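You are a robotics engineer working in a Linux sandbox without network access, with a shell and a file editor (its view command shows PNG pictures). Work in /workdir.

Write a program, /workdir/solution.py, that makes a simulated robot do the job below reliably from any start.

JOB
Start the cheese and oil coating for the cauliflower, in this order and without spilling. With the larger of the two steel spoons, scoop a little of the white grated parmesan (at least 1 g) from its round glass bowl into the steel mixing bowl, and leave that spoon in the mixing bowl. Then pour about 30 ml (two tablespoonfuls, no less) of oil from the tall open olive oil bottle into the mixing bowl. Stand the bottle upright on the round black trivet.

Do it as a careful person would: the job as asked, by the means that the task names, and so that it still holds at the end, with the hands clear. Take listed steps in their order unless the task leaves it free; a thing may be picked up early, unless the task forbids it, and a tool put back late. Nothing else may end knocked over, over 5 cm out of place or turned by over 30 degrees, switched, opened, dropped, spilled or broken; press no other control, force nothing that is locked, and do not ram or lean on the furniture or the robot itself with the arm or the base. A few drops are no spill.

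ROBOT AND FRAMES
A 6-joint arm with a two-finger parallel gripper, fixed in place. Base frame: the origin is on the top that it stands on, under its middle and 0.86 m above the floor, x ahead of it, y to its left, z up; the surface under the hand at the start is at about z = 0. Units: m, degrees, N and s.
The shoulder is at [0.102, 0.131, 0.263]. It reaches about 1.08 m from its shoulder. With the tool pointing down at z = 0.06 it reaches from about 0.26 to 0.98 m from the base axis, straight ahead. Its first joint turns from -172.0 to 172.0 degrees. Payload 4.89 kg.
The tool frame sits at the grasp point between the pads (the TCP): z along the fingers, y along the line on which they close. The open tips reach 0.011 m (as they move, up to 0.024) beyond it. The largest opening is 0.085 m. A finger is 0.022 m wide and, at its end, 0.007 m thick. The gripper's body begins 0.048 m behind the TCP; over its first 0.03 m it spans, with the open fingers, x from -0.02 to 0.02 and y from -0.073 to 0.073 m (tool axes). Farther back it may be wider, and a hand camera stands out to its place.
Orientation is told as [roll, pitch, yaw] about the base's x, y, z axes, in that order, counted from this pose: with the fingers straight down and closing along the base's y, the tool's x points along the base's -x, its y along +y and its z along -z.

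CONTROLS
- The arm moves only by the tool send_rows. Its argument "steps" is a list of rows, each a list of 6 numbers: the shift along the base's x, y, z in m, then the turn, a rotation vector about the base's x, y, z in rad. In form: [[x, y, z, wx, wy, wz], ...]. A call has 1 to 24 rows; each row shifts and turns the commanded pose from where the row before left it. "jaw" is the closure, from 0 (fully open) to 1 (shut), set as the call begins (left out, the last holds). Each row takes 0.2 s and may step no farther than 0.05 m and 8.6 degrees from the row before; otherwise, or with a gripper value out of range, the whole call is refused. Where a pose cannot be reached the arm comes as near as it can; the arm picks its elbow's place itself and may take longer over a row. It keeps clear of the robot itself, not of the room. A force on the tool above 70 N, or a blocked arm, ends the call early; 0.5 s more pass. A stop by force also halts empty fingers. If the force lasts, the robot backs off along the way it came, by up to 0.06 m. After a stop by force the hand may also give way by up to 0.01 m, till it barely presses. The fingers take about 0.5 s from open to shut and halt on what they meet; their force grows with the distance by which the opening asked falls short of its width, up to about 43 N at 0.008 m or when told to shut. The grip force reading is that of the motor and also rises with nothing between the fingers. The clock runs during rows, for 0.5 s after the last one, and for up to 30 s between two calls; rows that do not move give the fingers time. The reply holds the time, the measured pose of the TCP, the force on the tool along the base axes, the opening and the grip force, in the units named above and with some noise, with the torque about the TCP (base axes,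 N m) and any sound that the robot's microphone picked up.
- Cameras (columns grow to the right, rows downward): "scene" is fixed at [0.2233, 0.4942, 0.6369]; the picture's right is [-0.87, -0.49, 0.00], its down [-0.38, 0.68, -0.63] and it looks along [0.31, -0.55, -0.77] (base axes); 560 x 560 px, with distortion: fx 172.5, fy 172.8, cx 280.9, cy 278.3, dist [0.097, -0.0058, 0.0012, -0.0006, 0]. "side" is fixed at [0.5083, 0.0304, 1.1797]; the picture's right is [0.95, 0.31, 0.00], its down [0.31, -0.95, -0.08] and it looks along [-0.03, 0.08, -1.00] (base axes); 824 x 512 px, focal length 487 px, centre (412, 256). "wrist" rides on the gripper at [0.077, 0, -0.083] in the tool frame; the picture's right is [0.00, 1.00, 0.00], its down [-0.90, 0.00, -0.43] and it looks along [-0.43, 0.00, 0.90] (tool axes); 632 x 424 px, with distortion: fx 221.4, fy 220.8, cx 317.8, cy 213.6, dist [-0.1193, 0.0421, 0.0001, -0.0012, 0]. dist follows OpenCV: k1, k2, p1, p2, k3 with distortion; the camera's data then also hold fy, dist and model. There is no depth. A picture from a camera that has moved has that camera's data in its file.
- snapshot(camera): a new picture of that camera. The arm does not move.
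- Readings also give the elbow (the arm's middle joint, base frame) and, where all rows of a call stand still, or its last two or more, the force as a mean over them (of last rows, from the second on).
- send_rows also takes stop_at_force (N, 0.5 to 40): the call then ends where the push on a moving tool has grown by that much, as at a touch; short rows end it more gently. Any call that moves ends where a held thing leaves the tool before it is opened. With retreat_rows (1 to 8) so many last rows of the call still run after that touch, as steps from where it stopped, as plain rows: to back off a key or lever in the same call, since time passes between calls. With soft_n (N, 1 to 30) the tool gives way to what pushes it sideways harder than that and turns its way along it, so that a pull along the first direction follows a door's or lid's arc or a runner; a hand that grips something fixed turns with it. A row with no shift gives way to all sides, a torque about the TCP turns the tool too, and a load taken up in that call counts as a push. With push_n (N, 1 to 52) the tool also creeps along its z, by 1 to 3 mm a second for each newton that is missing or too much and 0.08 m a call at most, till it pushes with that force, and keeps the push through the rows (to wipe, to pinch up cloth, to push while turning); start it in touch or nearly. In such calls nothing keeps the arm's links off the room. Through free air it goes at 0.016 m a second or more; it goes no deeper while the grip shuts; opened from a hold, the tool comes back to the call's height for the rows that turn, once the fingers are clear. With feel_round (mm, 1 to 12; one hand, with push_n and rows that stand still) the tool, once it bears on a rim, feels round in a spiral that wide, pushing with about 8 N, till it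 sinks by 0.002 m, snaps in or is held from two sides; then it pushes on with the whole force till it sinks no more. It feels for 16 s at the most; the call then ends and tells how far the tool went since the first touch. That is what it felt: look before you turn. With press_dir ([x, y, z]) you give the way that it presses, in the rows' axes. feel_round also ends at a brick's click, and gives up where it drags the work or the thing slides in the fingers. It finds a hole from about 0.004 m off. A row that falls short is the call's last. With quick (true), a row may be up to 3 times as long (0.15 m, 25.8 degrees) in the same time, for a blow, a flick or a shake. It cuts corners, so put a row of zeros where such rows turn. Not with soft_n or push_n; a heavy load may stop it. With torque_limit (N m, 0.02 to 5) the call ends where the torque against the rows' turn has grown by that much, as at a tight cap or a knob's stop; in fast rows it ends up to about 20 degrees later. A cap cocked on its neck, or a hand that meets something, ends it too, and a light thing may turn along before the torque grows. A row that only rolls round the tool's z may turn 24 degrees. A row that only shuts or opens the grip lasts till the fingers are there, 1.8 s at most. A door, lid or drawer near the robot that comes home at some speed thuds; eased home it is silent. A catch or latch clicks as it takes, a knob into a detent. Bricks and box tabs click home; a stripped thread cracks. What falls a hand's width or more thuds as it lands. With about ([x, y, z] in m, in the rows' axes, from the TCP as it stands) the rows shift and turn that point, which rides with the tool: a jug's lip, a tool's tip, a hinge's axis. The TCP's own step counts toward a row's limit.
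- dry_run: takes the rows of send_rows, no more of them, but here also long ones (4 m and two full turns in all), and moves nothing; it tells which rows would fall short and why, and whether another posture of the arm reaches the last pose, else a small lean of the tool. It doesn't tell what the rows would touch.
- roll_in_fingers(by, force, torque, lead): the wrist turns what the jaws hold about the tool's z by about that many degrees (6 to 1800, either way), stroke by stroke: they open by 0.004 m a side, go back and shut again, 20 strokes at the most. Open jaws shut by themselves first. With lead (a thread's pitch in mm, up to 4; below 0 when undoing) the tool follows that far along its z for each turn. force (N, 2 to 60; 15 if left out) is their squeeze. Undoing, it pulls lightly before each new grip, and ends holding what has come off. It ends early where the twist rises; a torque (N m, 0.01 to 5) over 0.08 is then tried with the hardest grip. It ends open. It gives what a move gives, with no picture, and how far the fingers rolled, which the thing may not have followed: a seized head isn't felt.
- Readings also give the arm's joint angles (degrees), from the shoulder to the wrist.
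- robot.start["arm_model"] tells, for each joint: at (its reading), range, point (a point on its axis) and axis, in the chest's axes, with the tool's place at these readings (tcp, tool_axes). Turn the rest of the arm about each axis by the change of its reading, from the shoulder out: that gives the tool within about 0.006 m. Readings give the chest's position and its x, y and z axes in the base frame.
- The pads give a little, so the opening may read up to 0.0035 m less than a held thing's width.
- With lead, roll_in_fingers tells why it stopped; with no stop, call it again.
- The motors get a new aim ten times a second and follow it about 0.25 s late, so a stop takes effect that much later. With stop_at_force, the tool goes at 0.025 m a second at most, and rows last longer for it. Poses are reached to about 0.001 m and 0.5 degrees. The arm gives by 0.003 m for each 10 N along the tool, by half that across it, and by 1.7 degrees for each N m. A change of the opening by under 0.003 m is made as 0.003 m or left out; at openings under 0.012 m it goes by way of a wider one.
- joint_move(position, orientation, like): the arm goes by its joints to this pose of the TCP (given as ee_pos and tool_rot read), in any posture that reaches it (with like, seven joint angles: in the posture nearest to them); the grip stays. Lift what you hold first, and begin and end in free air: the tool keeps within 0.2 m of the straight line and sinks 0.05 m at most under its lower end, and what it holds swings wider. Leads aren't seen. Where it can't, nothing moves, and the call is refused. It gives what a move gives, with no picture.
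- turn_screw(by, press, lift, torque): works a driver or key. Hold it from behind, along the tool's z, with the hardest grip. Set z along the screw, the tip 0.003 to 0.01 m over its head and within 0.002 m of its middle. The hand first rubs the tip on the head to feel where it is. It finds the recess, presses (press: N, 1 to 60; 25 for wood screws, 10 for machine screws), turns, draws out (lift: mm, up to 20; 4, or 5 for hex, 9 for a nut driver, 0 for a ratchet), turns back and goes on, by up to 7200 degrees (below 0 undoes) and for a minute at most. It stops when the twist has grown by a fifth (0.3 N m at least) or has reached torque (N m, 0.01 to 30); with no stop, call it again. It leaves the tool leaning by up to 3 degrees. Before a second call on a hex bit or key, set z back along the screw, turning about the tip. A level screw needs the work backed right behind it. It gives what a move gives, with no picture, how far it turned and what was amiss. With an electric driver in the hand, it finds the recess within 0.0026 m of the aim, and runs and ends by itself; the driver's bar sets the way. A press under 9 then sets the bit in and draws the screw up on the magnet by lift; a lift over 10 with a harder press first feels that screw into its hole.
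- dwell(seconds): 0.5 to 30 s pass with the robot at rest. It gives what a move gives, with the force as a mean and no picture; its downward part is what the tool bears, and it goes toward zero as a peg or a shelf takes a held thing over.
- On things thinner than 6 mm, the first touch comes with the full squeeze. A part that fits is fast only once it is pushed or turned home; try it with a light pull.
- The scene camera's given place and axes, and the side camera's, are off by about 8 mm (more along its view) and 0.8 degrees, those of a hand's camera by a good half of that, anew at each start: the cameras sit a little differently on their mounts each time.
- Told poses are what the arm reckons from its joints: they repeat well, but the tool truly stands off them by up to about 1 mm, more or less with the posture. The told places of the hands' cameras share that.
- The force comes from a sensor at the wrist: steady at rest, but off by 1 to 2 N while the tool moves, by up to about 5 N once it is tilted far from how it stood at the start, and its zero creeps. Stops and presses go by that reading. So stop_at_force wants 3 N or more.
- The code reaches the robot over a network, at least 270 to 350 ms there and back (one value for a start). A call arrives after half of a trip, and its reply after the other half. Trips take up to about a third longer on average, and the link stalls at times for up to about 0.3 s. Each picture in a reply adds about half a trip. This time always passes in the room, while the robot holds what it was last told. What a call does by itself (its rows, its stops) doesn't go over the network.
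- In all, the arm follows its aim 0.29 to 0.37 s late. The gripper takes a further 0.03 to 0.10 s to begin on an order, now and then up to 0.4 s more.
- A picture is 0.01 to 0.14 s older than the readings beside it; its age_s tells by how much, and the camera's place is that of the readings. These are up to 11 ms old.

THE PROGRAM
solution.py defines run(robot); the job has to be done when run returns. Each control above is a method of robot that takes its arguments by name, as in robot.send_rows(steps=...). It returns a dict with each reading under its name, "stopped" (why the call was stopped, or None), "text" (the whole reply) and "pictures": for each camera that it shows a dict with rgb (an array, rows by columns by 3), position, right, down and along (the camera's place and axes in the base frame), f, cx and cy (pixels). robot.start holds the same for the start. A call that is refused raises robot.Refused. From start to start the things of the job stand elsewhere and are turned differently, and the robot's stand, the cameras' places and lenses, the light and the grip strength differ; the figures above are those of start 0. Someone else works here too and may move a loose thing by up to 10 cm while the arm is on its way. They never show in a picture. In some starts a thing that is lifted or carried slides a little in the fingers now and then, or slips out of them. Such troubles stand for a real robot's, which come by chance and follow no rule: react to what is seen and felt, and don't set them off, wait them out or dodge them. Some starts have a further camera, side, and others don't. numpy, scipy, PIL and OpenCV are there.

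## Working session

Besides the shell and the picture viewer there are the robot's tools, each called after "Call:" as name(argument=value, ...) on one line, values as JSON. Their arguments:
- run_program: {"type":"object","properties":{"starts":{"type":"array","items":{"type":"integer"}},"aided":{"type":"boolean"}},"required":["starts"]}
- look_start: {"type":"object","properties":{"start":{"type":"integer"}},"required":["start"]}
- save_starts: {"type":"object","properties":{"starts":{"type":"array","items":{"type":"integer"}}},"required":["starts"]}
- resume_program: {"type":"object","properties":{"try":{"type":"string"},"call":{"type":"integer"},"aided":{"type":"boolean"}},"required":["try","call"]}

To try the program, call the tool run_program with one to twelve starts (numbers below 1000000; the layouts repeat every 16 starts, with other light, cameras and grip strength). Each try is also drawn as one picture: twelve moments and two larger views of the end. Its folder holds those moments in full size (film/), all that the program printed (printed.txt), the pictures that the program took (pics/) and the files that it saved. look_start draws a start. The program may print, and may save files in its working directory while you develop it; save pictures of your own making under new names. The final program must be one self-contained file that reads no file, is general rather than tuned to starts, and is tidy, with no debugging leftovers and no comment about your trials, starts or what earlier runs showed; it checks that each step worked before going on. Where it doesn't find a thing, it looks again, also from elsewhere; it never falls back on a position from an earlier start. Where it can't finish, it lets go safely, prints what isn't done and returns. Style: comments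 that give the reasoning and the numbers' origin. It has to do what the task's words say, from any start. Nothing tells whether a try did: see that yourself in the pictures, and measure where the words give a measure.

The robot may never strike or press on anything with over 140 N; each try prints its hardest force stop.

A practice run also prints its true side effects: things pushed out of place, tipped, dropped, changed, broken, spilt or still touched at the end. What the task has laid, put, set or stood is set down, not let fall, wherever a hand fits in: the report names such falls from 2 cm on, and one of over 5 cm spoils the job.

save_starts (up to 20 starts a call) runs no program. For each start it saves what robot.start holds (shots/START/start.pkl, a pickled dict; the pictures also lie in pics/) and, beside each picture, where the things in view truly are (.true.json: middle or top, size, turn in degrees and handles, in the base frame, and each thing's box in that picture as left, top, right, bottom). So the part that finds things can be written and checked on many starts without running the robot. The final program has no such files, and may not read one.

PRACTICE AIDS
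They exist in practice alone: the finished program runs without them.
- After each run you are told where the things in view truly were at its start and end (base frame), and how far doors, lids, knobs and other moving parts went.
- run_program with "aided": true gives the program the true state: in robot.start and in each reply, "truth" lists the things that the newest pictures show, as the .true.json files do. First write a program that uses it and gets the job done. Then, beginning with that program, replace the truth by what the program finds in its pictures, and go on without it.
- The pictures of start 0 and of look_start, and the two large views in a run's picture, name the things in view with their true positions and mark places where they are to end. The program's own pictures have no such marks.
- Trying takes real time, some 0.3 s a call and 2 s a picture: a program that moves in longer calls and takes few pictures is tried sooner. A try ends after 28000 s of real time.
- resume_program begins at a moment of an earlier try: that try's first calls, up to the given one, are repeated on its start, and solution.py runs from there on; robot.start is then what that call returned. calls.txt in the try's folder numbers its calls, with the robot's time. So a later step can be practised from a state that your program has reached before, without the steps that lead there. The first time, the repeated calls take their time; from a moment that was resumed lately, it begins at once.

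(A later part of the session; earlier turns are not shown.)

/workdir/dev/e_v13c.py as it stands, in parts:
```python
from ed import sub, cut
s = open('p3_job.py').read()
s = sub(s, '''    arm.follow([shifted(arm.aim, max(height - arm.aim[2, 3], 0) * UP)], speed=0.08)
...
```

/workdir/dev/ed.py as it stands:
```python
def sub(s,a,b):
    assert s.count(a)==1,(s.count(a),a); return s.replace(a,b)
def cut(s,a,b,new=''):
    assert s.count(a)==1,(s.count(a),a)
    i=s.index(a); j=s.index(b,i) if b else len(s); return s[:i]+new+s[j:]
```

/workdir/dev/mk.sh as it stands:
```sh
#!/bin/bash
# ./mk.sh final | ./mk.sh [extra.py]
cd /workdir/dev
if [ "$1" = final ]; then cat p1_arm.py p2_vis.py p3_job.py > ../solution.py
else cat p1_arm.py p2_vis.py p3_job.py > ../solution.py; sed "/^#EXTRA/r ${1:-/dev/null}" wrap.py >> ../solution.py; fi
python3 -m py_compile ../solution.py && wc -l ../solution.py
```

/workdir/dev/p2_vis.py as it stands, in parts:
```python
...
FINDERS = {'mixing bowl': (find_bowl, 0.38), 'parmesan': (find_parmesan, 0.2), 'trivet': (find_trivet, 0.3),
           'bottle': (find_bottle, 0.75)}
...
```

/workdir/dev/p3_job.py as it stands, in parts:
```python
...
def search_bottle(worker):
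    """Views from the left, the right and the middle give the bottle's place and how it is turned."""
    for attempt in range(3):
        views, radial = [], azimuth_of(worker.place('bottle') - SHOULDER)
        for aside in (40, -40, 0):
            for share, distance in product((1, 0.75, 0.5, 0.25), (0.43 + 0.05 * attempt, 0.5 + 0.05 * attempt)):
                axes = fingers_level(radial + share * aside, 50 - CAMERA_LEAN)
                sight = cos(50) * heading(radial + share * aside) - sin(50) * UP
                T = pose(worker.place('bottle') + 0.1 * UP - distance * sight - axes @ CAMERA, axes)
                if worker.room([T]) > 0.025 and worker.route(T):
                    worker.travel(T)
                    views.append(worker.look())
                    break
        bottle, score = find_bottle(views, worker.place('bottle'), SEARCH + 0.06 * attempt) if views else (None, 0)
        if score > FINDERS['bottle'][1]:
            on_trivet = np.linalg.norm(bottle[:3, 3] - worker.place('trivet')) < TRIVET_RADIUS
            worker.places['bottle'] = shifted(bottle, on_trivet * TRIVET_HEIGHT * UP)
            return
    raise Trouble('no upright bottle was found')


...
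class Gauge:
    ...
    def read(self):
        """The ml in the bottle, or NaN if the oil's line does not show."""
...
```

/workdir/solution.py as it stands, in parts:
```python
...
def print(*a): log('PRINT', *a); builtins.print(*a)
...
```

```bash
cd /workdir/dev; PYTHONPATH=. python3 - <<'E'
from ed import *
s=open('p3_job.py').read()
s=sub(s,"""        if score > FINDERS['bottle'][1]:
            on_trivet""","""        if score > 0.85 * FINDERS['bottle'][1]:           # so small a square holds nothing else that is like it
            on_trivet""")
open('p3_job.py','w').write(s)
E
sed -n 1,148p p1_arm.py; sed -n 1,143p p2_vis.py
```

```text
from contextlib import suppress
from copy import copy
from itertools import combinations, islice, product

import cv2
import numpy as np
from scipy.ndimage import gaussian_filter1d, maximum_filter1d
from scipy.optimize import least_squares
from scipy.spatial.transform import Rotation


class Trouble(Exception):
    """A step did not work out; the message says what was seen or felt."""


class Mishap(Trouble):
    """A thing slipped or is not where it was: worth another look and another attempt."""


class NoRoom(Mishap):
    """A move was not begun, because the arm has no clear way for it."""


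# ---------------------------------------------------------------- geometry

X, Y, UP = np.eye(3)
TOOL_AT_ZERO = np.diag([-1.0, 1.0, -1.0])     # the tool's axes where tool_rot reads 0, 0, 0


def sin(degrees):
    return np.sin(np.radians(degrees))


def cos(degrees):
    return np.cos(np.radians(degrees))


def wrap(degrees, period=360.0):
    return (degrees + period / 2) % period - period / 2


def heading(azimuth):
    return np.stack([cos(azimuth), sin(azimuth), np.zeros(np.shape(azimuth))], -1)


def azimuth_of(vector):
    return np.degrees(np.arctan2(vector[1], vector[0]))


def flat(point):
    return np.array([point[0], point[1], 0.0])


def tilt_of(T):
    return np.degrees(np.arccos(np.clip(T[2, 2], -1, 1)))


def turn(axis, degrees):
    return Rotation.from_rotvec(np.radians(degrees) * np.asarray(axis, float)).as_matrix()


def pose(position, axes):
    T = np.eye(4)
    T[:3, :3], T[:3, 3] = axes, position
    return T


def shifted(T, by):
    return pose(T[:3, 3] + by, T[:3, :3])


def apply(T, points):
    return points @ T[:3, :3].T + T[:3, 3]


def step_between(A, B):
    """Shift (m) and rotation vector (rad) that lead from pose A to pose B, in base axes."""
    return B[:3, 3] - A[:3, 3], Rotation.from_matrix(B[:3, :3] @ A[:3, :3].T).as_rotvec()


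def apart(A, B):
    """Distance (m) and angle (degrees) between two poses."""
    shift, spin = step_between(A, B)
    return np.linalg.norm(shift), np.degrees(np.linalg.norm(spin))


def blend(A, B, share):
    shift, spin = step_between(A, B)
    return pose(A[:3, 3] + share * shift, Rotation.from_rotvec(share * spin).as_matrix() @ A[:3, :3])


def line(A, B, count=6):
    return [blend(A, B, share) for share in np.linspace(0, 1, count)]


def fingers_down(azimuth, lean=0.0):
    """Tool axes with the fingers leaning toward the azimuth and the camera on the far side from it."""
    return turn(UP, azimuth) @ turn(Y, -lean) @ TOOL_AT_ZERO


def fingers_level(azimuth, dip=0.0):
    """Tool axes with the fingers along the azimuth and dipped, closing sideways, the camera on top."""
    return turn(UP, azimuth) @ turn(Y, dip) @ np.column_stack([UP, -Y, X])


# ---------------------------------------------------------------- the arm

# Link lengths and joint ranges as arm_model gives them (its third joint is a dummy).
SHOULDER = np.array([0.06, 0.0, 0.263])
UPPER_ARM, FOREARM, WRIST_SIDE, WRIST_DROP, HAND = 0.425, 0.392, 0.134, 0.100, 0.242
JOINT_RANGE = np.array([[-170, 170], [-95, 112], [2, 164], [-66, 273], [-170, 170], [-175, 175]])
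# The wrist has two postures. With level fingers the usual one hangs the forearm's end 0.1 m
# under the tool, in the table; the flipped one carries it 0.1 m above.
USUAL, FLIPPED = 1, -1
CAMERA = np.array([0.077, 0.0, -0.083])       # tool frame, from the robot's description
CAMERA_LEAN = 25.5                            # degrees from the tool's z toward the fingers
FULL_OPENING = 0.085
EMPTY = 0.0012                                # half the spoon's thickness, the thinnest that can be held
TIP_REACH = 0.024                             # nearly shut finger tips beyond the TCP
CLUTTER = 0.05                                # dishes and utensils on the table are lower than this


def joints_for(T, posture):
    """The six joint angles for a tool pose, or None where it is out of reach or near a limit."""
    z = T[:3, 2]
    wrist = T[:3, 3] - HAND * z - SHOULDER
    radius = np.hypot(wrist[0], wrist[1])
    if radius < WRIST_SIDE + 0.05:
        return None
    base = azimuth_of(wrist) - np.degrees(np.arcsin(WRIST_SIDE / radius))
    ahead, left = heading(base), heading(base + 90)
    bend = posture * np.degrees(np.arccos(np.clip(z @ left, -1, 1)))
    if not 20 < abs(bend) < 160:              # a stretched wrist is singular
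        return None
    swing = np.degrees(np.arctan2(-posture * z[2], posture * z @ ahead))
    drop = sin(swing) * ahead + cos(swing) * UP
    end = wrist - WRIST_SIDE * left - WRIST_DROP * drop
    stretch = (end @ end - UPPER_ARM ** 2 - FOREARM ** 2) / (2 * UPPER_ARM * FOREARM)
    if abs(stretch) > cos(12):                # so is a stretched elbow
        return None
    elbow = np.degrees(np.arccos(stretch))
    lift = np.degrees(np.arctan2(end @ ahead, end[2])
                      - np.arctan2(FOREARM * sin(elbow), UPPER_ARM + FOREARM * cos(elbow)))
    middle = JOINT_RANGE[3].mean()
    q = np.array([wrap(base), lift, elbow, middle + wrap(lift + elbow + 90 - swing - middle), bend,
                  np.degrees(np.arctan2(T[:3, 0] @ np.cross(drop, z), -T[:3, 0] @ drop))])
    return q if np.all(q > JOINT_RANGE[:, 0] + 4) and np.all(q < JOINT_RANGE[:, 1] - 4) else None



# ---------------------------------------------------------------- pictures

def blur(image, sigma):
    return cv2.GaussianBlur(image, (0, 0), sigma)


def box(xs, ys, zs):
    return np.array([[x, y, z] for x in xs for y in ys for z in zs], float)


def hand_parts(opening):
    """Convex parts of the hand that show in its camera, as corner points in the tool frame."""
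    parts = [box((-0.02, 0.033), (-0.036, 0.036), (-0.07, -0.058))]
    for side in (-1, 1):
        pad = side * (opening / 2 + np.array([-0.001, 0.009]))
        parts.append(box((-0.012, 0.012), pad, (-0.03, TIP_REACH - 1.7 * opening ** 2)))
        parts.append(np.vstack([box((-0.019, 0.019), pad + side * np.array([-0.002, 0.014]), (-0.03,)),
                                box((-0.019, 0.019), (side * 0.01, side * 0.07), (-0.07,))]))
    return parts


class View:
    """One picture of the hand camera. Its place is the told one, corrected by the shared mount."""

    def __init__(self, picture, mount, tool, blocking, softness=0.7):
        self.rgb = picture['rgb'].astype(np.float32)
        self.grey = np.log(self.rgb.mean(2) + 10)         # in logs, contrast does not depend on the light
        self.white = max(np.percentile(self.rgb.min(2), 99.5), 170)
        axes = np.column_stack([picture['right'], picture['down'], picture['along']])
        self.told = pose(picture['position'], Rotation.from_matrix(axes).as_matrix())
        self.focal = np.array([picture['f'], picture.get('fy', picture['f'])])
        self.middle = np.array([picture['cx'], picture['cy']])
        self.lens = picture.get('dist', np.zeros(5))
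        self.mount, self.tool = mount, tool
        self.slopes = cv2.merge([cv2.Sobel(blur(self.grey, softness), cv2.CV_32F, *order, scale=softness / 5.6)
                                 for order in ((1, 0), (0, 1))])
        self.free = self.free_of([apply(tool, part) for part in blocking])

    @property
    def camera(self):
        return self.told @ self.mount

    def pixels(self, points):
        """Column and row of base-frame points, by OpenCV's lens model."""
        camera = self.camera
        seen = (points - camera[:3, 3]) @ camera[:3, :3]
        depth = np.maximum(seen[..., 2], 0.2 * np.abs(seen[..., :2]).max(-1) + 1e-6)   # behind means far outside
        x, y = seen[..., 0] / depth, seen[..., 1] / depth
        r2 = np.minimum(x * x + y * y, 5.0)               # the picture's corners lie at about 3
        k1, k2, p1, p2, k3 = self.lens
        gain = 1 + r2 * (k1 + r2 * (k2 + r2 * k3))
        bent = [x * gain + 2 * p1 * x * y + p2 * (r2 + 2 * x * x), y * gain + p1 * (r2 + 2 * y * y) + 2 * p2 * x * y]
        return (np.stack(bent, -1) * self.focal + self.middle).astype(np.float32)

    def free_of(self, parts):
        """A picture that is 1 where none of these convex parts is in the way."""
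        blocked = np.zeros(self.grey.shape, np.uint8)
        for corners in parts:
            edges = corners[:, None, None] + np.linspace(0, 1, 5)[:, None] * (corners[None] - corners[:, None])[:, :, None]
            cv2.fillConvexPoly(blocked, cv2.convexHull(self.pixels(edges).reshape(-1, 2).astype(np.int32)), 1)
        blocked[[0, -1]] = blocked[:, [0, -1]] = 1
        return 1 - cv2.dilate(blocked, np.ones((7, 7))).astype(np.float32)


def read(image, pixels):
    """The image's values at an array of pixel places; 0 outside."""
    rows = pixels.reshape(-1, pixels.shape[-2], 2)
    parts = [cv2.remap(image, rows[at:at + 30000], None, cv2.INTER_LINEAR) for at in range(0, len(rows), 30000)]
    return np.concatenate(parts).reshape(pixels.shape[:-1] + image.shape[2:])


def level_grid(centre, half, step):
    """Points of a level square round the centre; columns run along x and rows along y."""
    ticks = np.arange(-round(half / step), round(half / step) + 1) * step
    return centre + ticks[None, :, None] * X + ticks[:, None, None] * Y


def table_ties(views, centre):
    """Patches of the table's grain that two views share, as (view, view, ray, ray) in camera axes."""
    step, patch, slack = 0.0015, 16, 10                   # 5 cm patches may be 15 mm apart
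    grid = level_grid(flat(centre), 0.75, step)
    maps = []
    for view in views:
        pixels, eye = view.pixels(grid), view.camera[:3, 3]
        grain = read(view.grey, pixels)
        usable = (read(view.free, pixels) > 0.99) & (np.linalg.norm(grid - flat(eye), axis=2) < 1.3 * eye[2])
        maps.append((np.tanh((blur(grain, 1.2) - blur(grain, 6)) / 0.05),
                     cv2.erode(usable.astype(np.uint8), np.ones((49, 49)), borderValue=0)))
    ties, wide = [], patch + slack
    for i, j in combinations(range(len(views)), 2):
        (first, usable), (second, usable_too) = maps[i], maps[j]
        for row, column in 24 * np.argwhere((usable & usable_too)[::24, ::24]):
            if min(row, column) < wide or max(row, column) >= len(grid) - wide:
                continue
            match = cv2.matchTemplate(second[row - wide:row + wide + 1, column - wide:column + wide + 1],
                                      first[row - patch:row + patch + 1, column - patch:column + patch + 1],
                                      cv2.TM_CCOEFF_NORMED)
            _, best, _, (u, v) = cv2.minMaxLoc(match)
            if best < 0.5 or not (0 < u < 2 * slack and 0 < v < 2 * slack):
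                continue
            m = match[v - 1:v + 2, u - 1:u + 2]
            twist = (m[0, 0] + m[2, 2] - m[0, 2] - m[2, 0]) / 4
            curve = np.array([[m[1, 0] + m[1, 2] - 2 * best, twist], [twist, m[0, 1] + m[2, 1] - 2 * best]])
            if np.linalg.eigvalsh(curve)[1] > -0.02:      # a mere line fixes one direction only
                continue
            offset = [u - slack, v - slack] - np.linalg.solve(curve, [m[1, 2] - m[1, 0], m[2, 1] - m[0, 1]]) / 2
            point = grid[row, column]
            ties.append((i, j, apply(np.linalg.inv(views[i].camera), point),
                         apply(np.linalg.inv(views[j].camera), point + flat(offset * step))))
    return ties


def calibrate(views, mount):
    """Set the mount's error (some 5 mm and half a degree) so that the views agree on the table top.

    Returns the number of patches that then agree within a millimetre.
    """
    told = np.array([view.told for view in views])
    error, agreeing = np.zeros(6), 0
    for _ in range(2):
        ties = table_ties(views, told[:, :3, 3].mean(0))
        if len(ties) < 30:
            break
        first, second, first_ray, second_ray = map(np.array, zip(*ties))

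        def misses(error):
            cameras = told @ pose(error[:3], Rotation.from_rotvec(error[3:]).as_matrix())
            spots = []
            for which, rays in ((first, first_ray), (second, second_ray)):
                eye, ray = cameras[which, :3, 3], np.einsum('nij,nj->ni', cameras[which, :3, :3], rays)
                spots.append(eye[:, :2] - ray[:, :2] * eye[:, 2:] / ray[:, 2:])
            # The last terms keep the error near its stated size where the views leave it open.
            return np.concatenate([1000 * (spots[0] - spots[1]).ravel(), error / 0.01])

        for scale in (3, 1, 0.5):                         # mm; things on the table and the floor are outliers
            error = least_squares(misses, error, loss='cauchy', f_scale=scale, x_scale=0.01).x
        mount[:] = pose(error[:3], Rotation.from_rotvec(error[3:]).as_matrix())
        agreeing = np.sum(np.linalg.norm(misses(error)[:-6].reshape(-1, 2), axis=1) < 1)
    return agreeing
```

```bash
cd /workdir/dev; sed -n '/^def bottle_section/,/^def moves/p;/^def from_above/,/^def search_grid/p;/^def held_bottle/,$p' p2_vis.py
```

```text
def bottle_section(height, normal):
    """The point of the bottle's rounded square at a height where its wall faces that way (radians)."""
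    half, corner = (np.interp(height, BOTTLE_SHAPE[:, 0], BOTTLE_SHAPE[:, k]) for k in (1, 2))
    return np.stack(np.broadcast_arrays(*[(half - corner) * np.sign(part) + corner * part
                                          for part in (np.cos(normal), np.sin(normal))], height), -1)


def bottle_hollow(height, across):
    """How far the bottle's inside reaches to either side of a point in its middle plane."""
    half, corner = (np.interp(height, BOTTLE_SHAPE[:, 0], BOTTLE_SHAPE[:, k]) - BOTTLE_WALL for k in (1, 2))
    into_corner = np.maximum(np.abs(across) - half + corner, 0)
    return (half - corner + np.sqrt(np.maximum(corner ** 2 - into_corner ** 2, 0))) * (np.abs(across) < half)


def bottle_outline(view, poses):
    """The bottle's two side contours as this view sees them, for each pose."""
    heights = np.concatenate([np.arange(4, 180, 11), np.arange(180, 236, 3), np.arange(236, 287, 8)]) / 1000
    eye = np.einsum('nji,nj->ni', poses[:, :3, :3], view.camera[:3, 3] - poses[:, :3, 3])[:, None]
    bearing, distance = np.arctan2(eye[..., 1], eye[..., 0]), np.hypot(eye[..., 0], eye[..., 1])
    sides = []
    for side in (-1, 1):
        normal = bearing + side * np.pi / 2 + 0 * heights
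        for _ in range(3):                    # the contour lies where the wall's tangent plane meets the eye
            facing = np.stack([np.cos(normal), np.sin(normal), 0 * normal], -1)
            low, high = ((bottle_section(heights + by, normal) * facing).sum(-1) for by in (-0.003, 0.003))
            reach = (low + high) / 2 + (high - low) / 0.006 * (eye[..., 2] - heights)
            normal = bearing + side * np.arccos(np.clip(reach / distance, -1, 1))
        contour = bottle_section(heights, normal)
        sides.append(np.stack([contour[:, :-1], contour[:, 1:]], 2))
    return np.einsum('nij,nsej->nsei', poses[:, :3, :3], np.concatenate(sides, 1)) + poses[:, None, None, :3, 3]


# What each thing blocks of the picture when it is held (convex parts), and balls that wrap it.
HIDES = {'spoon': [box((-0.095, 0.035), (-0.007, 0.007), (0, 0.016)), SPOON_BOWL[::3, 0] * [1.05, 1.15, 1.3]],
         'bottle': [bottle_section(np.array(heights)[:, None], np.radians(np.arange(15, 360, 30))).reshape(-1, 3)
                    for heights in ((0.0, 0.19, 0.202, 0.228), (0.228, BOTTLE_HEIGHT))]}
WRAPS = {'spoon': np.array([[*on_spoon(along), 0.012 if along < 0.04 else 0.02]
                            for along in (-0.088, -0.06, -0.035, -0.01, 0.02, 0.05, 0.078)]),
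         'bottle': np.array([[0, 0, height, radius] for height, radius in (
             (0.025, 0.04), (0.07, 0.04), (0.11, 0.04), (0.15, 0.04), (0.19, 0.036), (0.225, 0.022), (0.255, 0.017),
             (0.28, 0.017))])}


# ---------------------------------------------------------------- matching shapes to pictures

FAINT = 0.03                                  # slope of the log brightness per pixel that wood grain reaches


def edge_match(view, outline):
    """For each stroke, how well an edge of the picture runs along it (-1 to 1), and whether it is seen."""
    ends = view.pixels(outline)
    middle, along = ends.mean(-2), ends[..., 1, :] - ends[..., 0, :]
    along /= np.linalg.norm(along, axis=-1, keepdims=True) + 1e-6
    slope = read(view.slopes, middle)
    across = slope[..., 0] * along[..., 1] - slope[..., 1] * along[..., 0]
    lengthwise = (slope * along).sum(-1)
    return (np.abs(across) - np.abs(lengthwise)) / (np.hypot(across, lengthwise) + 2 * FAINT), read(view.free, middle)


def outline_score(views, outline, enough=0.6):
    """Mean edge match of outlines [..., stroke, end, xyz], which may be given as a function of the view.

    It is cut where less than enough of an outline shows, for a mostly hidden one proves little.
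    """
    total = seen = 0
    for view in views:
        match, free = edge_match(view, outline(view) if callable(outline) else outline)
        total, seen = total + (match * free).mean(-1), seen + free.mean(-1)
    return total / np.maximum(seen, enough)


def moves(rows, pivot=(0, 0, 0)):
def from_above(views, grid, measure):
    """Mean over the views of measure(view, pixels) on a level grid. Near, steep views count most."""
    total = weight = 0
    for view in views:
        pixels, offset = view.pixels(grid), view.camera[:3, 3] - grid
        sharpness = offset[..., 2] / (offset * offset).sum(-1)        # pixels per metre, but for a factor
        steep = np.hypot(offset[..., 0], offset[..., 1]) < 2 * offset[..., 2]
        share = read(view.free, pixels) * steep * sharpness ** 2
        total, weight = total + share * measure(view, pixels), weight + share
    return total / np.maximum(weight, 1e-6)


def edge_direction(view, pixels):
    """Edges as complex numbers with twice their angle, so that dark-to-light equals light-to-dark."""
    down, right = np.gradient(blur(read(view.grey, pixels), 0.8))
    slope = right + 1j * down
    return slope ** 2 / (np.abs(slope) ** 2 + FAINT ** 2)


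def whiteness(view, pixels):
    """1 for white food, 0 for what is less than half as bright in its weakest colour."""
    return np.clip((read(view.rgb, pixels).min(-1) / view.white - 0.5) / 0.3, 0, 1)


def stands_out(view, pixels, step):
    """1 where the picture differs from the median colour round it: on small things, not along big edges."""
    colour = (45 * np.log(read(view.rgb, pixels) + 10)).astype(np.uint8)
    usual = cv2.medianBlur(colour, 2 * round(0.035 / step) + 1)
    return np.tanh(np.abs(colour - usual.astype(np.float32)).max(-1) / 45 / 0.2)


def gather(image, points, step, weights=1.0):
    """Weighted mean of a level grid's image over these points, with their origin at each cell."""
    cells = np.round(points[:, 1::-1] / step).astype(int)
    half = np.abs(cells).max()
    kernel = np.zeros((2 * half + 1,) * 2, np.float32)
    np.add.at(kernel, tuple(cells.T + half), weights / len(cells))
    return cv2.filter2D(image.astype(np.float32), -1, kernel, borderType=cv2.BORDER_CONSTANT)


def band(inner, outer):
    points = level_grid(np.zeros(3), outer, 0.001).reshape(-1, 3)
    radii = np.linalg.norm(points, axis=1)
    return points[(radii >= inner) & (radii <= outer)]


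def outline_map(edges, outline, step):
    """How well the edge directions fit the outline with its origin at each cell."""
    along = outline[:, 1] - outline[:, 0]
    expected = -np.exp(2j * np.arctan2(along[:, 1], along[:, 0]))
    return sum(gather(part(edges), outline.mean(1), step, part(expected)) for part in (np.real, np.imag))


def peaks(grid, scores, count=1, spacing=0.0):
    """Row and column of the highest cells that lie that far apart, but none on the robot's own foot."""
    scores = np.where(np.hypot(grid[..., 0], grid[..., 1]) > 0.2, scores, -np.inf)
    for _ in range(count):
        cell = np.unravel_index(np.argmax(scores), scores.shape)
        yield cell
        scores[np.linalg.norm(grid - grid[cell], axis=2) <= spacing] = -np.inf


def search_grid(centre, half, height, margin):
def held_bottle(view, taken):
    """The bottle's pose in the pads, which keep it from turning but let it slide down from how it was taken.

    Highlights and inner edges of the glass run like its contours, but nothing does so just outside of those.
    """
    def score(poses):
        outline = bottle_outline(view, poses)
        outside = [outline_score([view], contour + side * by * taken[:3, 1])
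                   for contour, side in zip(np.split(outline, 2, axis=1), (1, -1)) for by in (0.0015, 0.003)]
        astray = np.linalg.norm((poses[:, :3, 3] - taken[:3, 3]) @ taken[:3, :2], axis=1)
        return outline_score([view], outline) - 0.7 * np.maximum(outside, 0).mean(0) - 10 * astray

    slides = all_moves(x=np.arange(-4, 5, 2) / 1000, y=(-0.002, 0, 0.002), z=np.arange(-100, 10) / 1000)
    bottle = fit_best(score, taken @ slides, [0.001, 0.001, 0.001, 0, 0, 0])[0]
    return bottle, bottle_score([view], bottle[None])[0]


def contour_prints(view, poses):
    """For each pose, the run of brightness across each stroke of the bottle's contours, at even contrast."""
    ends = view.pixels(bottle_outline(view, poses))
    middle, across = ends.mean(-2, keepdims=True), np.diff(ends, axis=-2)[..., ::-1] * [-1, 1]
    across /= np.linalg.norm(across, axis=-1, keepdims=True) + 1e-6
    runs = read(blur(view.grey, 0.8), np.float32(middle + np.arange(-5, 6)[:, None] * across))
    runs -= runs.mean(-1, keepdims=True)
    return read(view.free, middle) * runs / np.sqrt((runs ** 2).sum(-1, keepdims=True) + 0.02)


def track_bottle(view, last, pads, prints):
    """The held bottle's pose by the prints of an earlier picture, and their likeness (1 at best).

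    Glass has several edges side by side, among which a fresh fit wanders by a millimetre, or some ml.
    A slide of a millimetre takes the likeness under 0.85; above that, the last pose stands.
    """
    def score(poses):
        return (contour_prints(view, poses) * prints).sum((1, 2)) / (prints ** 2).sum()

    if score(last[None])[0] > 0.85:
        return last, score(last[None])[0]
    slides = all_moves(x=np.arange(-3, 4) / 1000, z=np.arange(-30, 5) / 1000, pitch=(-3, -1.5, 0, 1.5, 3), pivot=pads)
    return fit_best(score, last @ slides, [0.0005, 0.0002, 0.0005, 0, 0.7, 0], pads)


# Each finder with the score that it must reach: about 70 % of what the true thing gets.
FINDERS = {'mixing bowl': (find_bowl, 0.38), 'parmesan': (find_parmesan, 0.2), 'trivet': (find_trivet, 0.3),
           'bottle': (find_bottle, 0.75)}
# Likewise for a spoon that lies, leans or is held, a near bottle, a rim under the hand and the oil's line.
LIES, LEANS, HELD, STANDS, RIM_SHOWS, OIL_SHOWS = 0.22, 0.34, 0.17, 0.27, 0.25, 0.3


# ---------------------------------------------------------------- the oil

def oil_surface(view, bottle, last=None):
    """How high the oil stands over the foot's middle in the tilted bottle, and how clearly that shows.

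    At 70 degrees or more it draws a line on the near wall above the labels, dark below and light above.
    Its line on the far wall looks alike, so both must fit. It is sought from 10 mm under to 5 mm over the last.
    """
    up, heights = bottle[2, :3], np.arange(LABEL_TOP + 0.004, 0.2, 0.001)
    step = 0.00002
    surfaces = heights.mean() * up[2] + np.arange(-0.024, 0.012, step)

    def rise(side, heights, pixel):
        """Nearly 1 where the brightness doubles within a pixel up one wall; pixel is its size there."""
        across = (surfaces[:, None] - up[2] * heights) / up[1]
        deep = side * bottle_hollow(heights, across)
        wall = np.stack(np.broadcast_arrays(deep, across - deep * up[0] / up[1], heights), -1)
        slope = gaussian_filter1d(read(view.grey, view.pixels(apply(bottle, wall))), pixel / step, axis=0, order=1)
        return np.tanh(5 * slope * pixel / step) * (np.abs(deep) > 0.015)

    near = rise(-1, heights, 0.00024).mean(1)
    far = maximum_filter1d(np.abs(rise(1, heights - 0.01, 0.0005)).mean(1), round(0.002 / step))    # refraction shifts it
    likely = True if last is None else np.abs(surfaces - last + 0.0025) < 0.0075
    roughly = surfaces[np.argmax(likely * (near + 0.6 * far))]
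    best = np.argmax(near * (np.abs(surfaces - roughly) < 0.001))
    return surfaces[best], near[best]


class Oil:
    """What the bottle holds and how it runs out, reckoned from its inner shape in small cells."""

    # The glass takes more room than its contours tell: a millimetre of the upright level is 2.7 ml, not 3.
    CELL, HOLDS = 0.0005, 0.9
    # The head is the ml that stand over the level at which the flow begins. Over a round lip the
    # stream grows with its square; RATE (1 / ml s) is the weir formula's for this mouth and surface.
    RATE = 0.0025

    def __init__(self):
        self.heights, self.across = np.meshgrid(np.arange(0.008, BOTTLE_HEIGHT, self.CELL), np.arange(-0.03, 0.03, self.CELL))
        self.cells = 2e6 * self.HOLDS * bottle_hollow(self.heights, self.across) * self.CELL ** 2
        self.poured, self.before = 0.0, None  # ml gauged as gone, and ml in the bottle before a portion yet to be gauged
        self.clinging = 50.0                  # ml that surface tension holds over the lip: a film of 4 mm

    def volume(self, up, surface):
        """The ml under a surface; up is given in the bottle's axes."""
        return np.sum(self.cells * np.clip((surface - self.heights * up[2] - self.across * up[1]) / self.CELL + 0.5, 0, 1))

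    def tilt_for(self, volume):
        """The tilt at which that volume reaches up to the lip."""
        tilts = np.arange(70, 100)
        kept = np.array([self.volume((0, -sin(tilt), cos(tilt)), BOTTLE_HEIGHT * cos(tilt) - MOUTH_RADIUS * sin(tilt))
                         for tilt in tilts])
        return np.interp(-volume, -kept, tilts)

    def head_for(self, portion, seconds):
        """The head of which that portion runs out in that time."""
        return portion / 2 + np.sqrt(portion ** 2 / 4 + portion / (self.RATE * seconds))

    def book(self, volume):
        """Count the last portion by the volume that is left, and return its ml."""
        portion, self.before = (self.before or volume) - volume, None
        self.poured += portion
        return portion

    def mend(self, measured, expected, seconds):
        """Mend most of the error in the head that a portion has shown."""
        lacking = self.head_for(expected, seconds) - self.head_for(max(measured, 0), seconds)
        self.clinging = np.clip(self.clinging + 0.6 * lacking, 0, 120)
```

```bash
cd /workdir/dev; python3 - <<'E'
s=open('p1_arm.py').read()
if not s.startswith('"""'):
    s='''"""Spoon parmesan into the mixing bowl, pour 30 ml of oil after it, and stand the bottle on the trivet.

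Everything is found with the hand's camera, by matching the things' outlines, and found again
right before it is worked on. The same camera gauges the heap on the spoon and the oil in the bottle.
Poses are 4 x 4 matrices in the base frame; lengths are in m and angles in degrees unless noted.
"""
'''+s
    open('p1_arm.py','w').write(s)
E
./mk.sh final; cd ..; python3 - <<'E'
import ast,re,collections
src=open('solution.py').read(); t=ast.parse(src)
defs=set()
for n in ast.walk(t):
    if isinstance(n,(ast.FunctionDef,ast.ClassDef)): defs.add(n.name)
    elif isinstance(n,ast.Name) and isinstance(n.ctx,ast.Store): defs.add(n.id)
    elif isinstance(n,ast.alias): defs.add((n.asname or n.name).split('.')[0])
    elif isinstance(n,ast.Attribute) and isinstance(n.ctx,ast.Store): defs.add(n.attr)
loads=collections.Counter(n.id for n in ast.walk(t) if isinstance(n,ast.Name) and isinstance(n.ctx,ast.Load))+collections.Counter(n.attr for n in ast.walk(t) if isinstance(n,ast.Attribute) and isinstance(n.ctx,ast.Load))
print('unused',[d for d in defs if not loads[d]])
import builtins
args={a.arg for n in ast.walk(t) if isinstance(n,ast.arguments) for a in n.args+n.kwonlyargs+[x for x in (n.vararg,n.kwarg) if x]}|{n.name for n in ast.walk(t) if isinstance(n,ast.ExceptHandler)}
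print('undefined',{n.id for n in ast.walk(t) if isinstance(n,ast.Name) and n.id not in defs|args and not hasattr(builtins,n.id)})
print([(i+1,len(l)) for i,l in enumerate(src.split('\n')) if len(l)>130])
print([l.strip() for l in src.split('\n') if re.search(r'print\(|open\(|trial|\brun \d|truth|pickle',l)])
E
cp solution.py dev/final_v14.py
```

```text
1869 ../solution.py
unused ['run', '_', '__init__']
undefined set()
[(187, 131), (778, 131)]
['"""1 g is asked for, and the truth may be as little as 0.6 of the estimate. With no stroke left, a smaller margin does."""', "print('Trying again:', mishap)", "print('Trying again:', mishap)", "print(f'Done, with about {worker.cheese:.1f} g of cheese and {oil.poured:.0f} ml of oil as the camera gauges them.')", 'print(f"Stopped: {trouble}. Not done: {\', \'.join(worker.todo)}.")', "print(f'The hand could not be cleared: {trouble}.')"]
```

```bash
cd /workdir; cmp solution.py dev/final_v14.py && echo same; wc solution.py; python3 -c "import ast;ast.parse(open('solution.py').read())"; ls
```

```text
same
 1869 12331 95681 solution.py
__pycache__
dev
dump.py
pics
runs
shots
solution.py
start0
```

Call:
run_program(starts=[406,407,408,409,410,411])

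```text
start 406: the program ran to its end; ended at 307 s after 165 calls; force stops 0; side effects: none; picture: runs/037_start406/film.png
truly, at the start (base frame, m): spoon middle [0.597, -0.006, 0.009], turned -119.0 degrees; parmesan bowl middle [0.193, 0.34, 0.022], turned 0.0 degrees; small mixing bowl middle [0.383, -0.104, 0.039], turned -71.0 degrees; olive oil bottle middle [0.845, 0.032, 0.144], turned -105.0 degrees; trivet middle [0.66, 0.19, 0.009], turned 0.0 degrees; seasoning dish middle [0.468, 0.132, 0.012], turned -1.0 degrees
truly, at the end (base frame, m): spoon middle [0.356, -0.137, 0.057], turned 47.0 degrees; parmesan bowl middle [0.193, 0.34, 0.022], turned 0.0 degrees; small mixing bowl middle [0.383, -0.104, 0.039], turned -71.0 degrees; olive oil bottle middle [0.659, 0.192, 0.162], turned -73.0 degrees; trivet middle [0.66, 0.19, 0.009], turned 0.0 degrees; seasoning dish middle [0.468, 0.132, 0.012], turned -1.0 degrees; garlic dish middle [0.587, 0.326, 0.012], turned -3.0 degrees; pepper dish middle [0.348, 0.138, 0.012], turned 0.0 degrees; glass oil cup middle [0.451, 0.328, 0.022], turned 0.0 degrees; butter pat middle [0.335, 0.332, 0.016]; butter bowl middle [0.319, 0.33, 0.021], turned 0.0 degrees; teaspoon middle [0.83, 0.125, 0.007], turned 4.0 degrees; butter pat middle [0.307, 0.319, 0.011]; salt dish middle [0.24, 0.14, 0.012], turned -1.0 degrees; butter pat middle [0.311, 0.354, 0.022]; lid middle [0.86, -0.05, 0.01], turned 0.0 degrees
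Done, with about 3.2 g of cheese and 35 ml of oil as the camera gauges them.

start 407: the program ran to its end; ended at 434 s after 221 calls; force stops 0; side effects: none; picture: runs/037_start407/film.png
truly, at the start (base frame, m): spoon middle [0.7, -0.605, 0.009], turned -97.0 degrees; parmesan bowl middle [0.66, -0.038, 0.022], turned -45.0 degrees; small mixing bowl middle [0.448, -0.487, 0.039], turned 83.0 degrees; olive oil bottle middle [0.79, -0.723, 0.144], turned 108.0 degrees; trivet middle [0.884, -0.473, 0.009], turned -45.0 degrees; cauliflower middle [0.545, 0.057, 0.052], turned -45.0 degrees; salt dish middle [0.552, -0.212, 0.012], turned -46.0 degrees
truly, at the end (base frame, m): spoon middle [0.477, -0.456, 0.058], turned -126.0 degrees; parmesan bowl middle [0.66, -0.038, 0.022], turned -45.0 degrees; small mixing bowl middle [0.448, -0.487, 0.039], turned 83.0 degrees; olive oil bottle middle [0.884, -0.474, 0.162], turned 148.0 degrees; trivet middle [0.884, -0.473, 0.009], turned -45.0 degrees; seasoning dish middle [0.707, -0.379, 0.012], turned -46.0 degrees; garlic dish middle [0.928, -0.325, 0.012], turned -47.0 degrees; glass oil cup middle [0.834, -0.228, 0.022], turned -45.0 degrees; pepper dish middle [0.627, -0.29, 0.012], turned -45.0 degrees; butter pat middle [0.755, -0.143, 0.016]; butter bowl middle [0.742, -0.133, 0.021], turned -45.0 degrees; butter pat middle [0.725, -0.133, 0.011]; butter pat middle [0.753, -0.11, 0.022]; salt dish middle [0.552, -0.212, 0.012], turned -46.0 degrees; teaspoon middle [0.958, -0.64, 0.007], turned -41.0 degrees; lid middle [0.856, -0.785, 0.01], turned -45.0 degrees
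truly, parts that move: dial turns from 0 (shut) to 355 (open) degrees: 0 at the start, 0 to 0 on the way, 0 at the end
Done, with about 1.9 g of cheese and 34 ml of oil as the camera gauges them.

start 408: the program ran to its end; ended at 288 s after 155 calls; force stops 0; side effects: none; picture: runs/037_start408/film.png
truly, at the start (base frame, m): spoon middle [0.885, -0.063, 0.009], turned 45.0 degrees; parmesan bowl middle [0.495, 0.321, 0.022], turned 180.0 degrees; small mixing bowl middle [0.664, -0.049, 0.039], turned 127.0 degrees; olive oil bottle middle [1.035, -0.063, 0.144], turned -114.0 degrees; trivet middle [0.948, 0.185, 0.009], turned -179.0 degrees; pepper dish middle [0.648, 0.188, 0.012], turned 0.0 degrees; salt dish middle [0.54, 0.19, 0.012], turned -1.0 degrees; seasoning dish middle [0.768, 0.182, 0.012], turned -1.0 degrees; butter pat middle [0.607, 0.369, 0.011]; butter bowl middle [0.619, 0.38, 0.021], turned 0.0 degrees; butter pat middle [0.635, 0.382, 0.016]; butter pat middle [0.611, 0.404, 0.022]; glass oil cup middle [0.751, 0.378, 0.022], turned 0.0 degrees
truly, at the end (base frame, m): spoon middle [0.632, -0.087, 0.06], turned 48.0 degrees; parmesan bowl middle [0.495, 0.321, 0.022], turned 179.0 degrees; small mixing bowl middle [0.664, -0.049, 0.039], turned 127.0 degrees; olive oil bottle middle [0.943, 0.184, 0.162], turned -79.0 degrees; trivet middle [0.948, 0.185, 0.009], turned -179.0 degrees; seasoning dish middle [0.768, 0.182, 0.012], turned -1.0 degrees; pepper dish middle [0.648, 0.188, 0.012], turned 0.0 degrees; garlic dish middle [0.887, 0.376, 0.012], turned -3.0 degrees; glass oil cup middle [0.751, 0.378, 0.022], turned 0.0 degrees; salt dish middle [0.54, 0.19, 0.012], turned -1.0 degrees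; teaspoon middle [1.13, 0.175, 0.007], turned 4.0 degrees; butter pat middle [0.635, 0.382, 0.016]; butter bowl middle [0.619, 0.38, 0.021], turned 0.0 degrees; butter pat middle [0.607, 0.369, 0.011]; lid middle [1.16, 0.0, 0.01], turned 0.0 degrees; butter pat middle [0.611, 0.404, 0.022]
Done, with about 2.6 g of cheese and 35 ml of oil as the camera gauges them.

start 409: the program ran to its end; ended at 312 s after 162 calls; force stops 0; side effects: none; picture: runs/037_start409/film.png
truly, at the start (base frame, m): spoon middle [0.649, -0.491, 0.009], turned -65.0 degrees; parmesan bowl middle [0.624, -0.003, 0.022], turned -45.0 degrees; small mixing bowl middle [0.468, -0.37, 0.039], turned 25.0 degrees; olive oil bottle middle [0.729, -0.734, 0.144], turned -122.0 degrees; trivet middle [0.849, -0.438, 0.009], turned -45.0 degrees; cauliflower middle [0.51, 0.092, 0.052], turned -45.0 degrees; salt dish middle [0.517, -0.177, 0.012], turned -46.0 degrees; butter pat middle [0.69, -0.097, 0.011]; pepper dish middle [0.591, -0.255, 0.012], turned -45.0 degrees; butter bowl middle [0.706, -0.098, 0.021], turned -45.0 degrees; butter pat middle [0.718, -0.075, 0.022]; butter pat middle [0.72, -0.108, 0.016]
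truly, at the end (base frame, m): spoon middle [0.441, -0.403, 0.057], turned 49.0 degrees; parmesan bowl middle [0.624, -0.003, 0.022], turned -45.0 degrees; small mixing bowl middle [0.468, -0.37, 0.039], turned 25.0 degrees; olive oil bottle middle [0.848, -0.44, 0.162], turned -110.0 degrees; trivet middle [0.849, -0.438, 0.009], turned -45.0 degrees; seasoning dish middle [0.672, -0.344, 0.012], turned -46.0 degrees; garlic dish middle [0.893, -0.29, 0.012], turned -47.0 degrees; glass oil cup middle [0.799, -0.192, 0.022], turned -45.0 degrees; pepper dish middle [0.591, -0.255, 0.012], turned -45.0 degrees; butter pat middle [0.72, -0.108, 0.016]; butter bowl middle [0.706, -0.098, 0.021], turned -45.0 degrees; butter pat middle [0.69, -0.097, 0.011]; butter pat middle [0.718, -0.075, 0.022]; salt dish middle [0.517, -0.177, 0.012], turned -46.0 degrees; teaspoon middle [0.923, -0.604, 0.007], turned -41.0 degrees; lid middle [0.821, -0.749, 0.01], turned -45.0 degrees
truly, parts that move: dial turns from 0 (shut) to 355 (open) degrees: 0 at the start, 0 to 0 on the way, 0 at the end
Done, with about 3.5 g of cheese and 36 ml of oil as the camera gauges them.

start 410: the program ran to its end; ended at 1198 s after 2651 calls; force stops 0; side effects: mixing bowl tipped; mixing bowl was pushed out of place; picture: runs/037_start410/film.png
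truly, at the start (base frame, m): spoon middle [0.451, -0.52, 0.009], turned 20.0 degrees; parmesan bowl middle [0.377, 0.103, 0.022], turned -45.0 degrees; small mixing bowl middle [0.216, -0.286, 0.039], turned 167.0 degrees; olive oil bottle middle [0.637, -0.677, 0.144], turned 61.0 degrees; trivet middle [0.601, -0.332, 0.009], turned -45.0 degrees; butter pat middle [0.47, 0.031, 0.022]; butter bowl middle [0.459, 0.008, 0.021], turned -45.0 degrees; butter pat middle [0.472, -0.002, 0.016]; butter pat middle [0.442, 0.008, 0.011]; glass oil cup middle [0.551, -0.086, 0.022], turned -45.0 degrees; cauliflower middle [0.262, 0.198, 0.052], turned -45.0 degrees; oven glove middle [0.573, 0.235, 0.014], turned -43.0 degrees; pepper dish middle [0.344, -0.149, 0.012], turned -45.0 degrees; salt dish middle [0.269, -0.071, 0.012], turned -46.0 degrees; seasoning dish middle [0.424, -0.238, 0.012], turned -46.0 degrees; garlic dish middle [0.645, -0.184, 0.012], turned -47.0 degrees
truly, at the end (base frame, m): spoon middle [0.121, -0.277, 0.02], turned -7.0 degrees; parmesan bowl middle [0.377, 0.103, 0.022], turned -45.0 degrees; small mixing bowl middle [0.212, -0.285, 0.052], turned 165.0 degrees; olive oil bottle middle [0.637, -0.677, 0.144], turned 61.0 degrees; trivet middle [0.601, -0.332, 0.009], turned -45.0 degrees; salt dish middle [0.269, -0.071, 0.012], turned -46.0 degrees; pepper dish middle [0.344, -0.149, 0.012], turned -45.0 degrees; seasoning dish middle [0.424, -0.238, 0.012], turned -46.0 degrees; butter pat middle [0.442, 0.008, 0.011]
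truly, parts that move: dial turns from 0 (shut) to 355 (open) degrees: 0 at the start, 0 to 0 on the way, 0 at the end
Trying again: the spoon sits badly in the fingers
Trying again: the arm fell short
Trying again: no pose of the arm has room for the next move
Trying again: no pose of the arm has room for the next move
Trying again: no pose of the arm has room for the next move
Trying again: no pose of the arm has room for the next move
Trying again: no pose of the arm has room for the next move
Trying again: no pose of the arm has room for the next move
Trying again: no pose of the arm has room for the next move
Trying again: no pose of the arm has room for the next move
Trying again: no pose of the arm has room for the next move
Trying again: no pose of the arm has room for the next move
Trying again: no pose of the arm has room for the next move
Trying again: no pose of the arm has room for the next move
Trying again: no pose of the arm has room for the next move
Trying again: no pose of the arm has room for the next move
Stopped: the spoon keeps getting away. Not done: cheese into the bowl, spoon left in the bowl, oil into the bowl, bottle on the trivet.
The hand could not be cleared: the arm fell short.

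start 411: the program ran to its end; ended at 299 s after 162 calls; force stops 0; side effects: none; picture: runs/037_start411/film.png
truly, at the start (base frame, m): spoon middle [0.639, -0.529, 0.009], turned -123.0 degrees; parmesan bowl middle [0.66, -0.038, 0.022], turned -45.0 degrees; small mixing bowl middle [0.51, -0.398, 0.039], turned 73.0 degrees; olive oil bottle middle [0.727, -0.789, 0.144], turned -28.0 degrees; trivet middle [0.884, -0.474, 0.009], turned -45.0 degrees
truly, at the end (base frame, m): spoon middle [0.543, -0.424, 0.058], turned 141.0 degrees; parmesan bowl middle [0.66, -0.038, 0.022], turned -45.0 degrees; small mixing bowl middle [0.51, -0.398, 0.039], turned 73.0 degrees; olive oil bottle middle [0.884, -0.476, 0.162], turned -30.0 degrees; trivet middle [0.884, -0.474, 0.009], turned -45.0 degrees; seasoning dish middle [0.707, -0.38, 0.012], turned -46.0 degrees; garlic dish middle [0.928, -0.326, 0.012], turned -48.0 degrees; glass oil cup middle [0.834, -0.228, 0.022], turned -45.0 degrees; pepper dish middle [0.627, -0.29, 0.012], turned -45.0 degrees; butter pat middle [0.755, -0.143, 0.016]; butter bowl middle [0.741, -0.133, 0.021], turned -45.0 degrees; butter pat middle [0.725, -0.133, 0.011]; butter pat middle [0.753, -0.111, 0.022]; teaspoon middle [0.958, -0.64, 0.007], turned -41.0 degrees; salt dish middle [0.552, -0.212, 0.012], turned -46.0 degrees; lid middle [0.856, -0.785, 0.01], turned -45.0 degrees
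truly, parts that move: dial turns from 0 (shut) to 355 (open) degrees: 0 at the start, 0 to 0 on the way, 0 at the end
Done, with about 3.4 g of cheese and 34 ml of oil as the camera gauges them.
```

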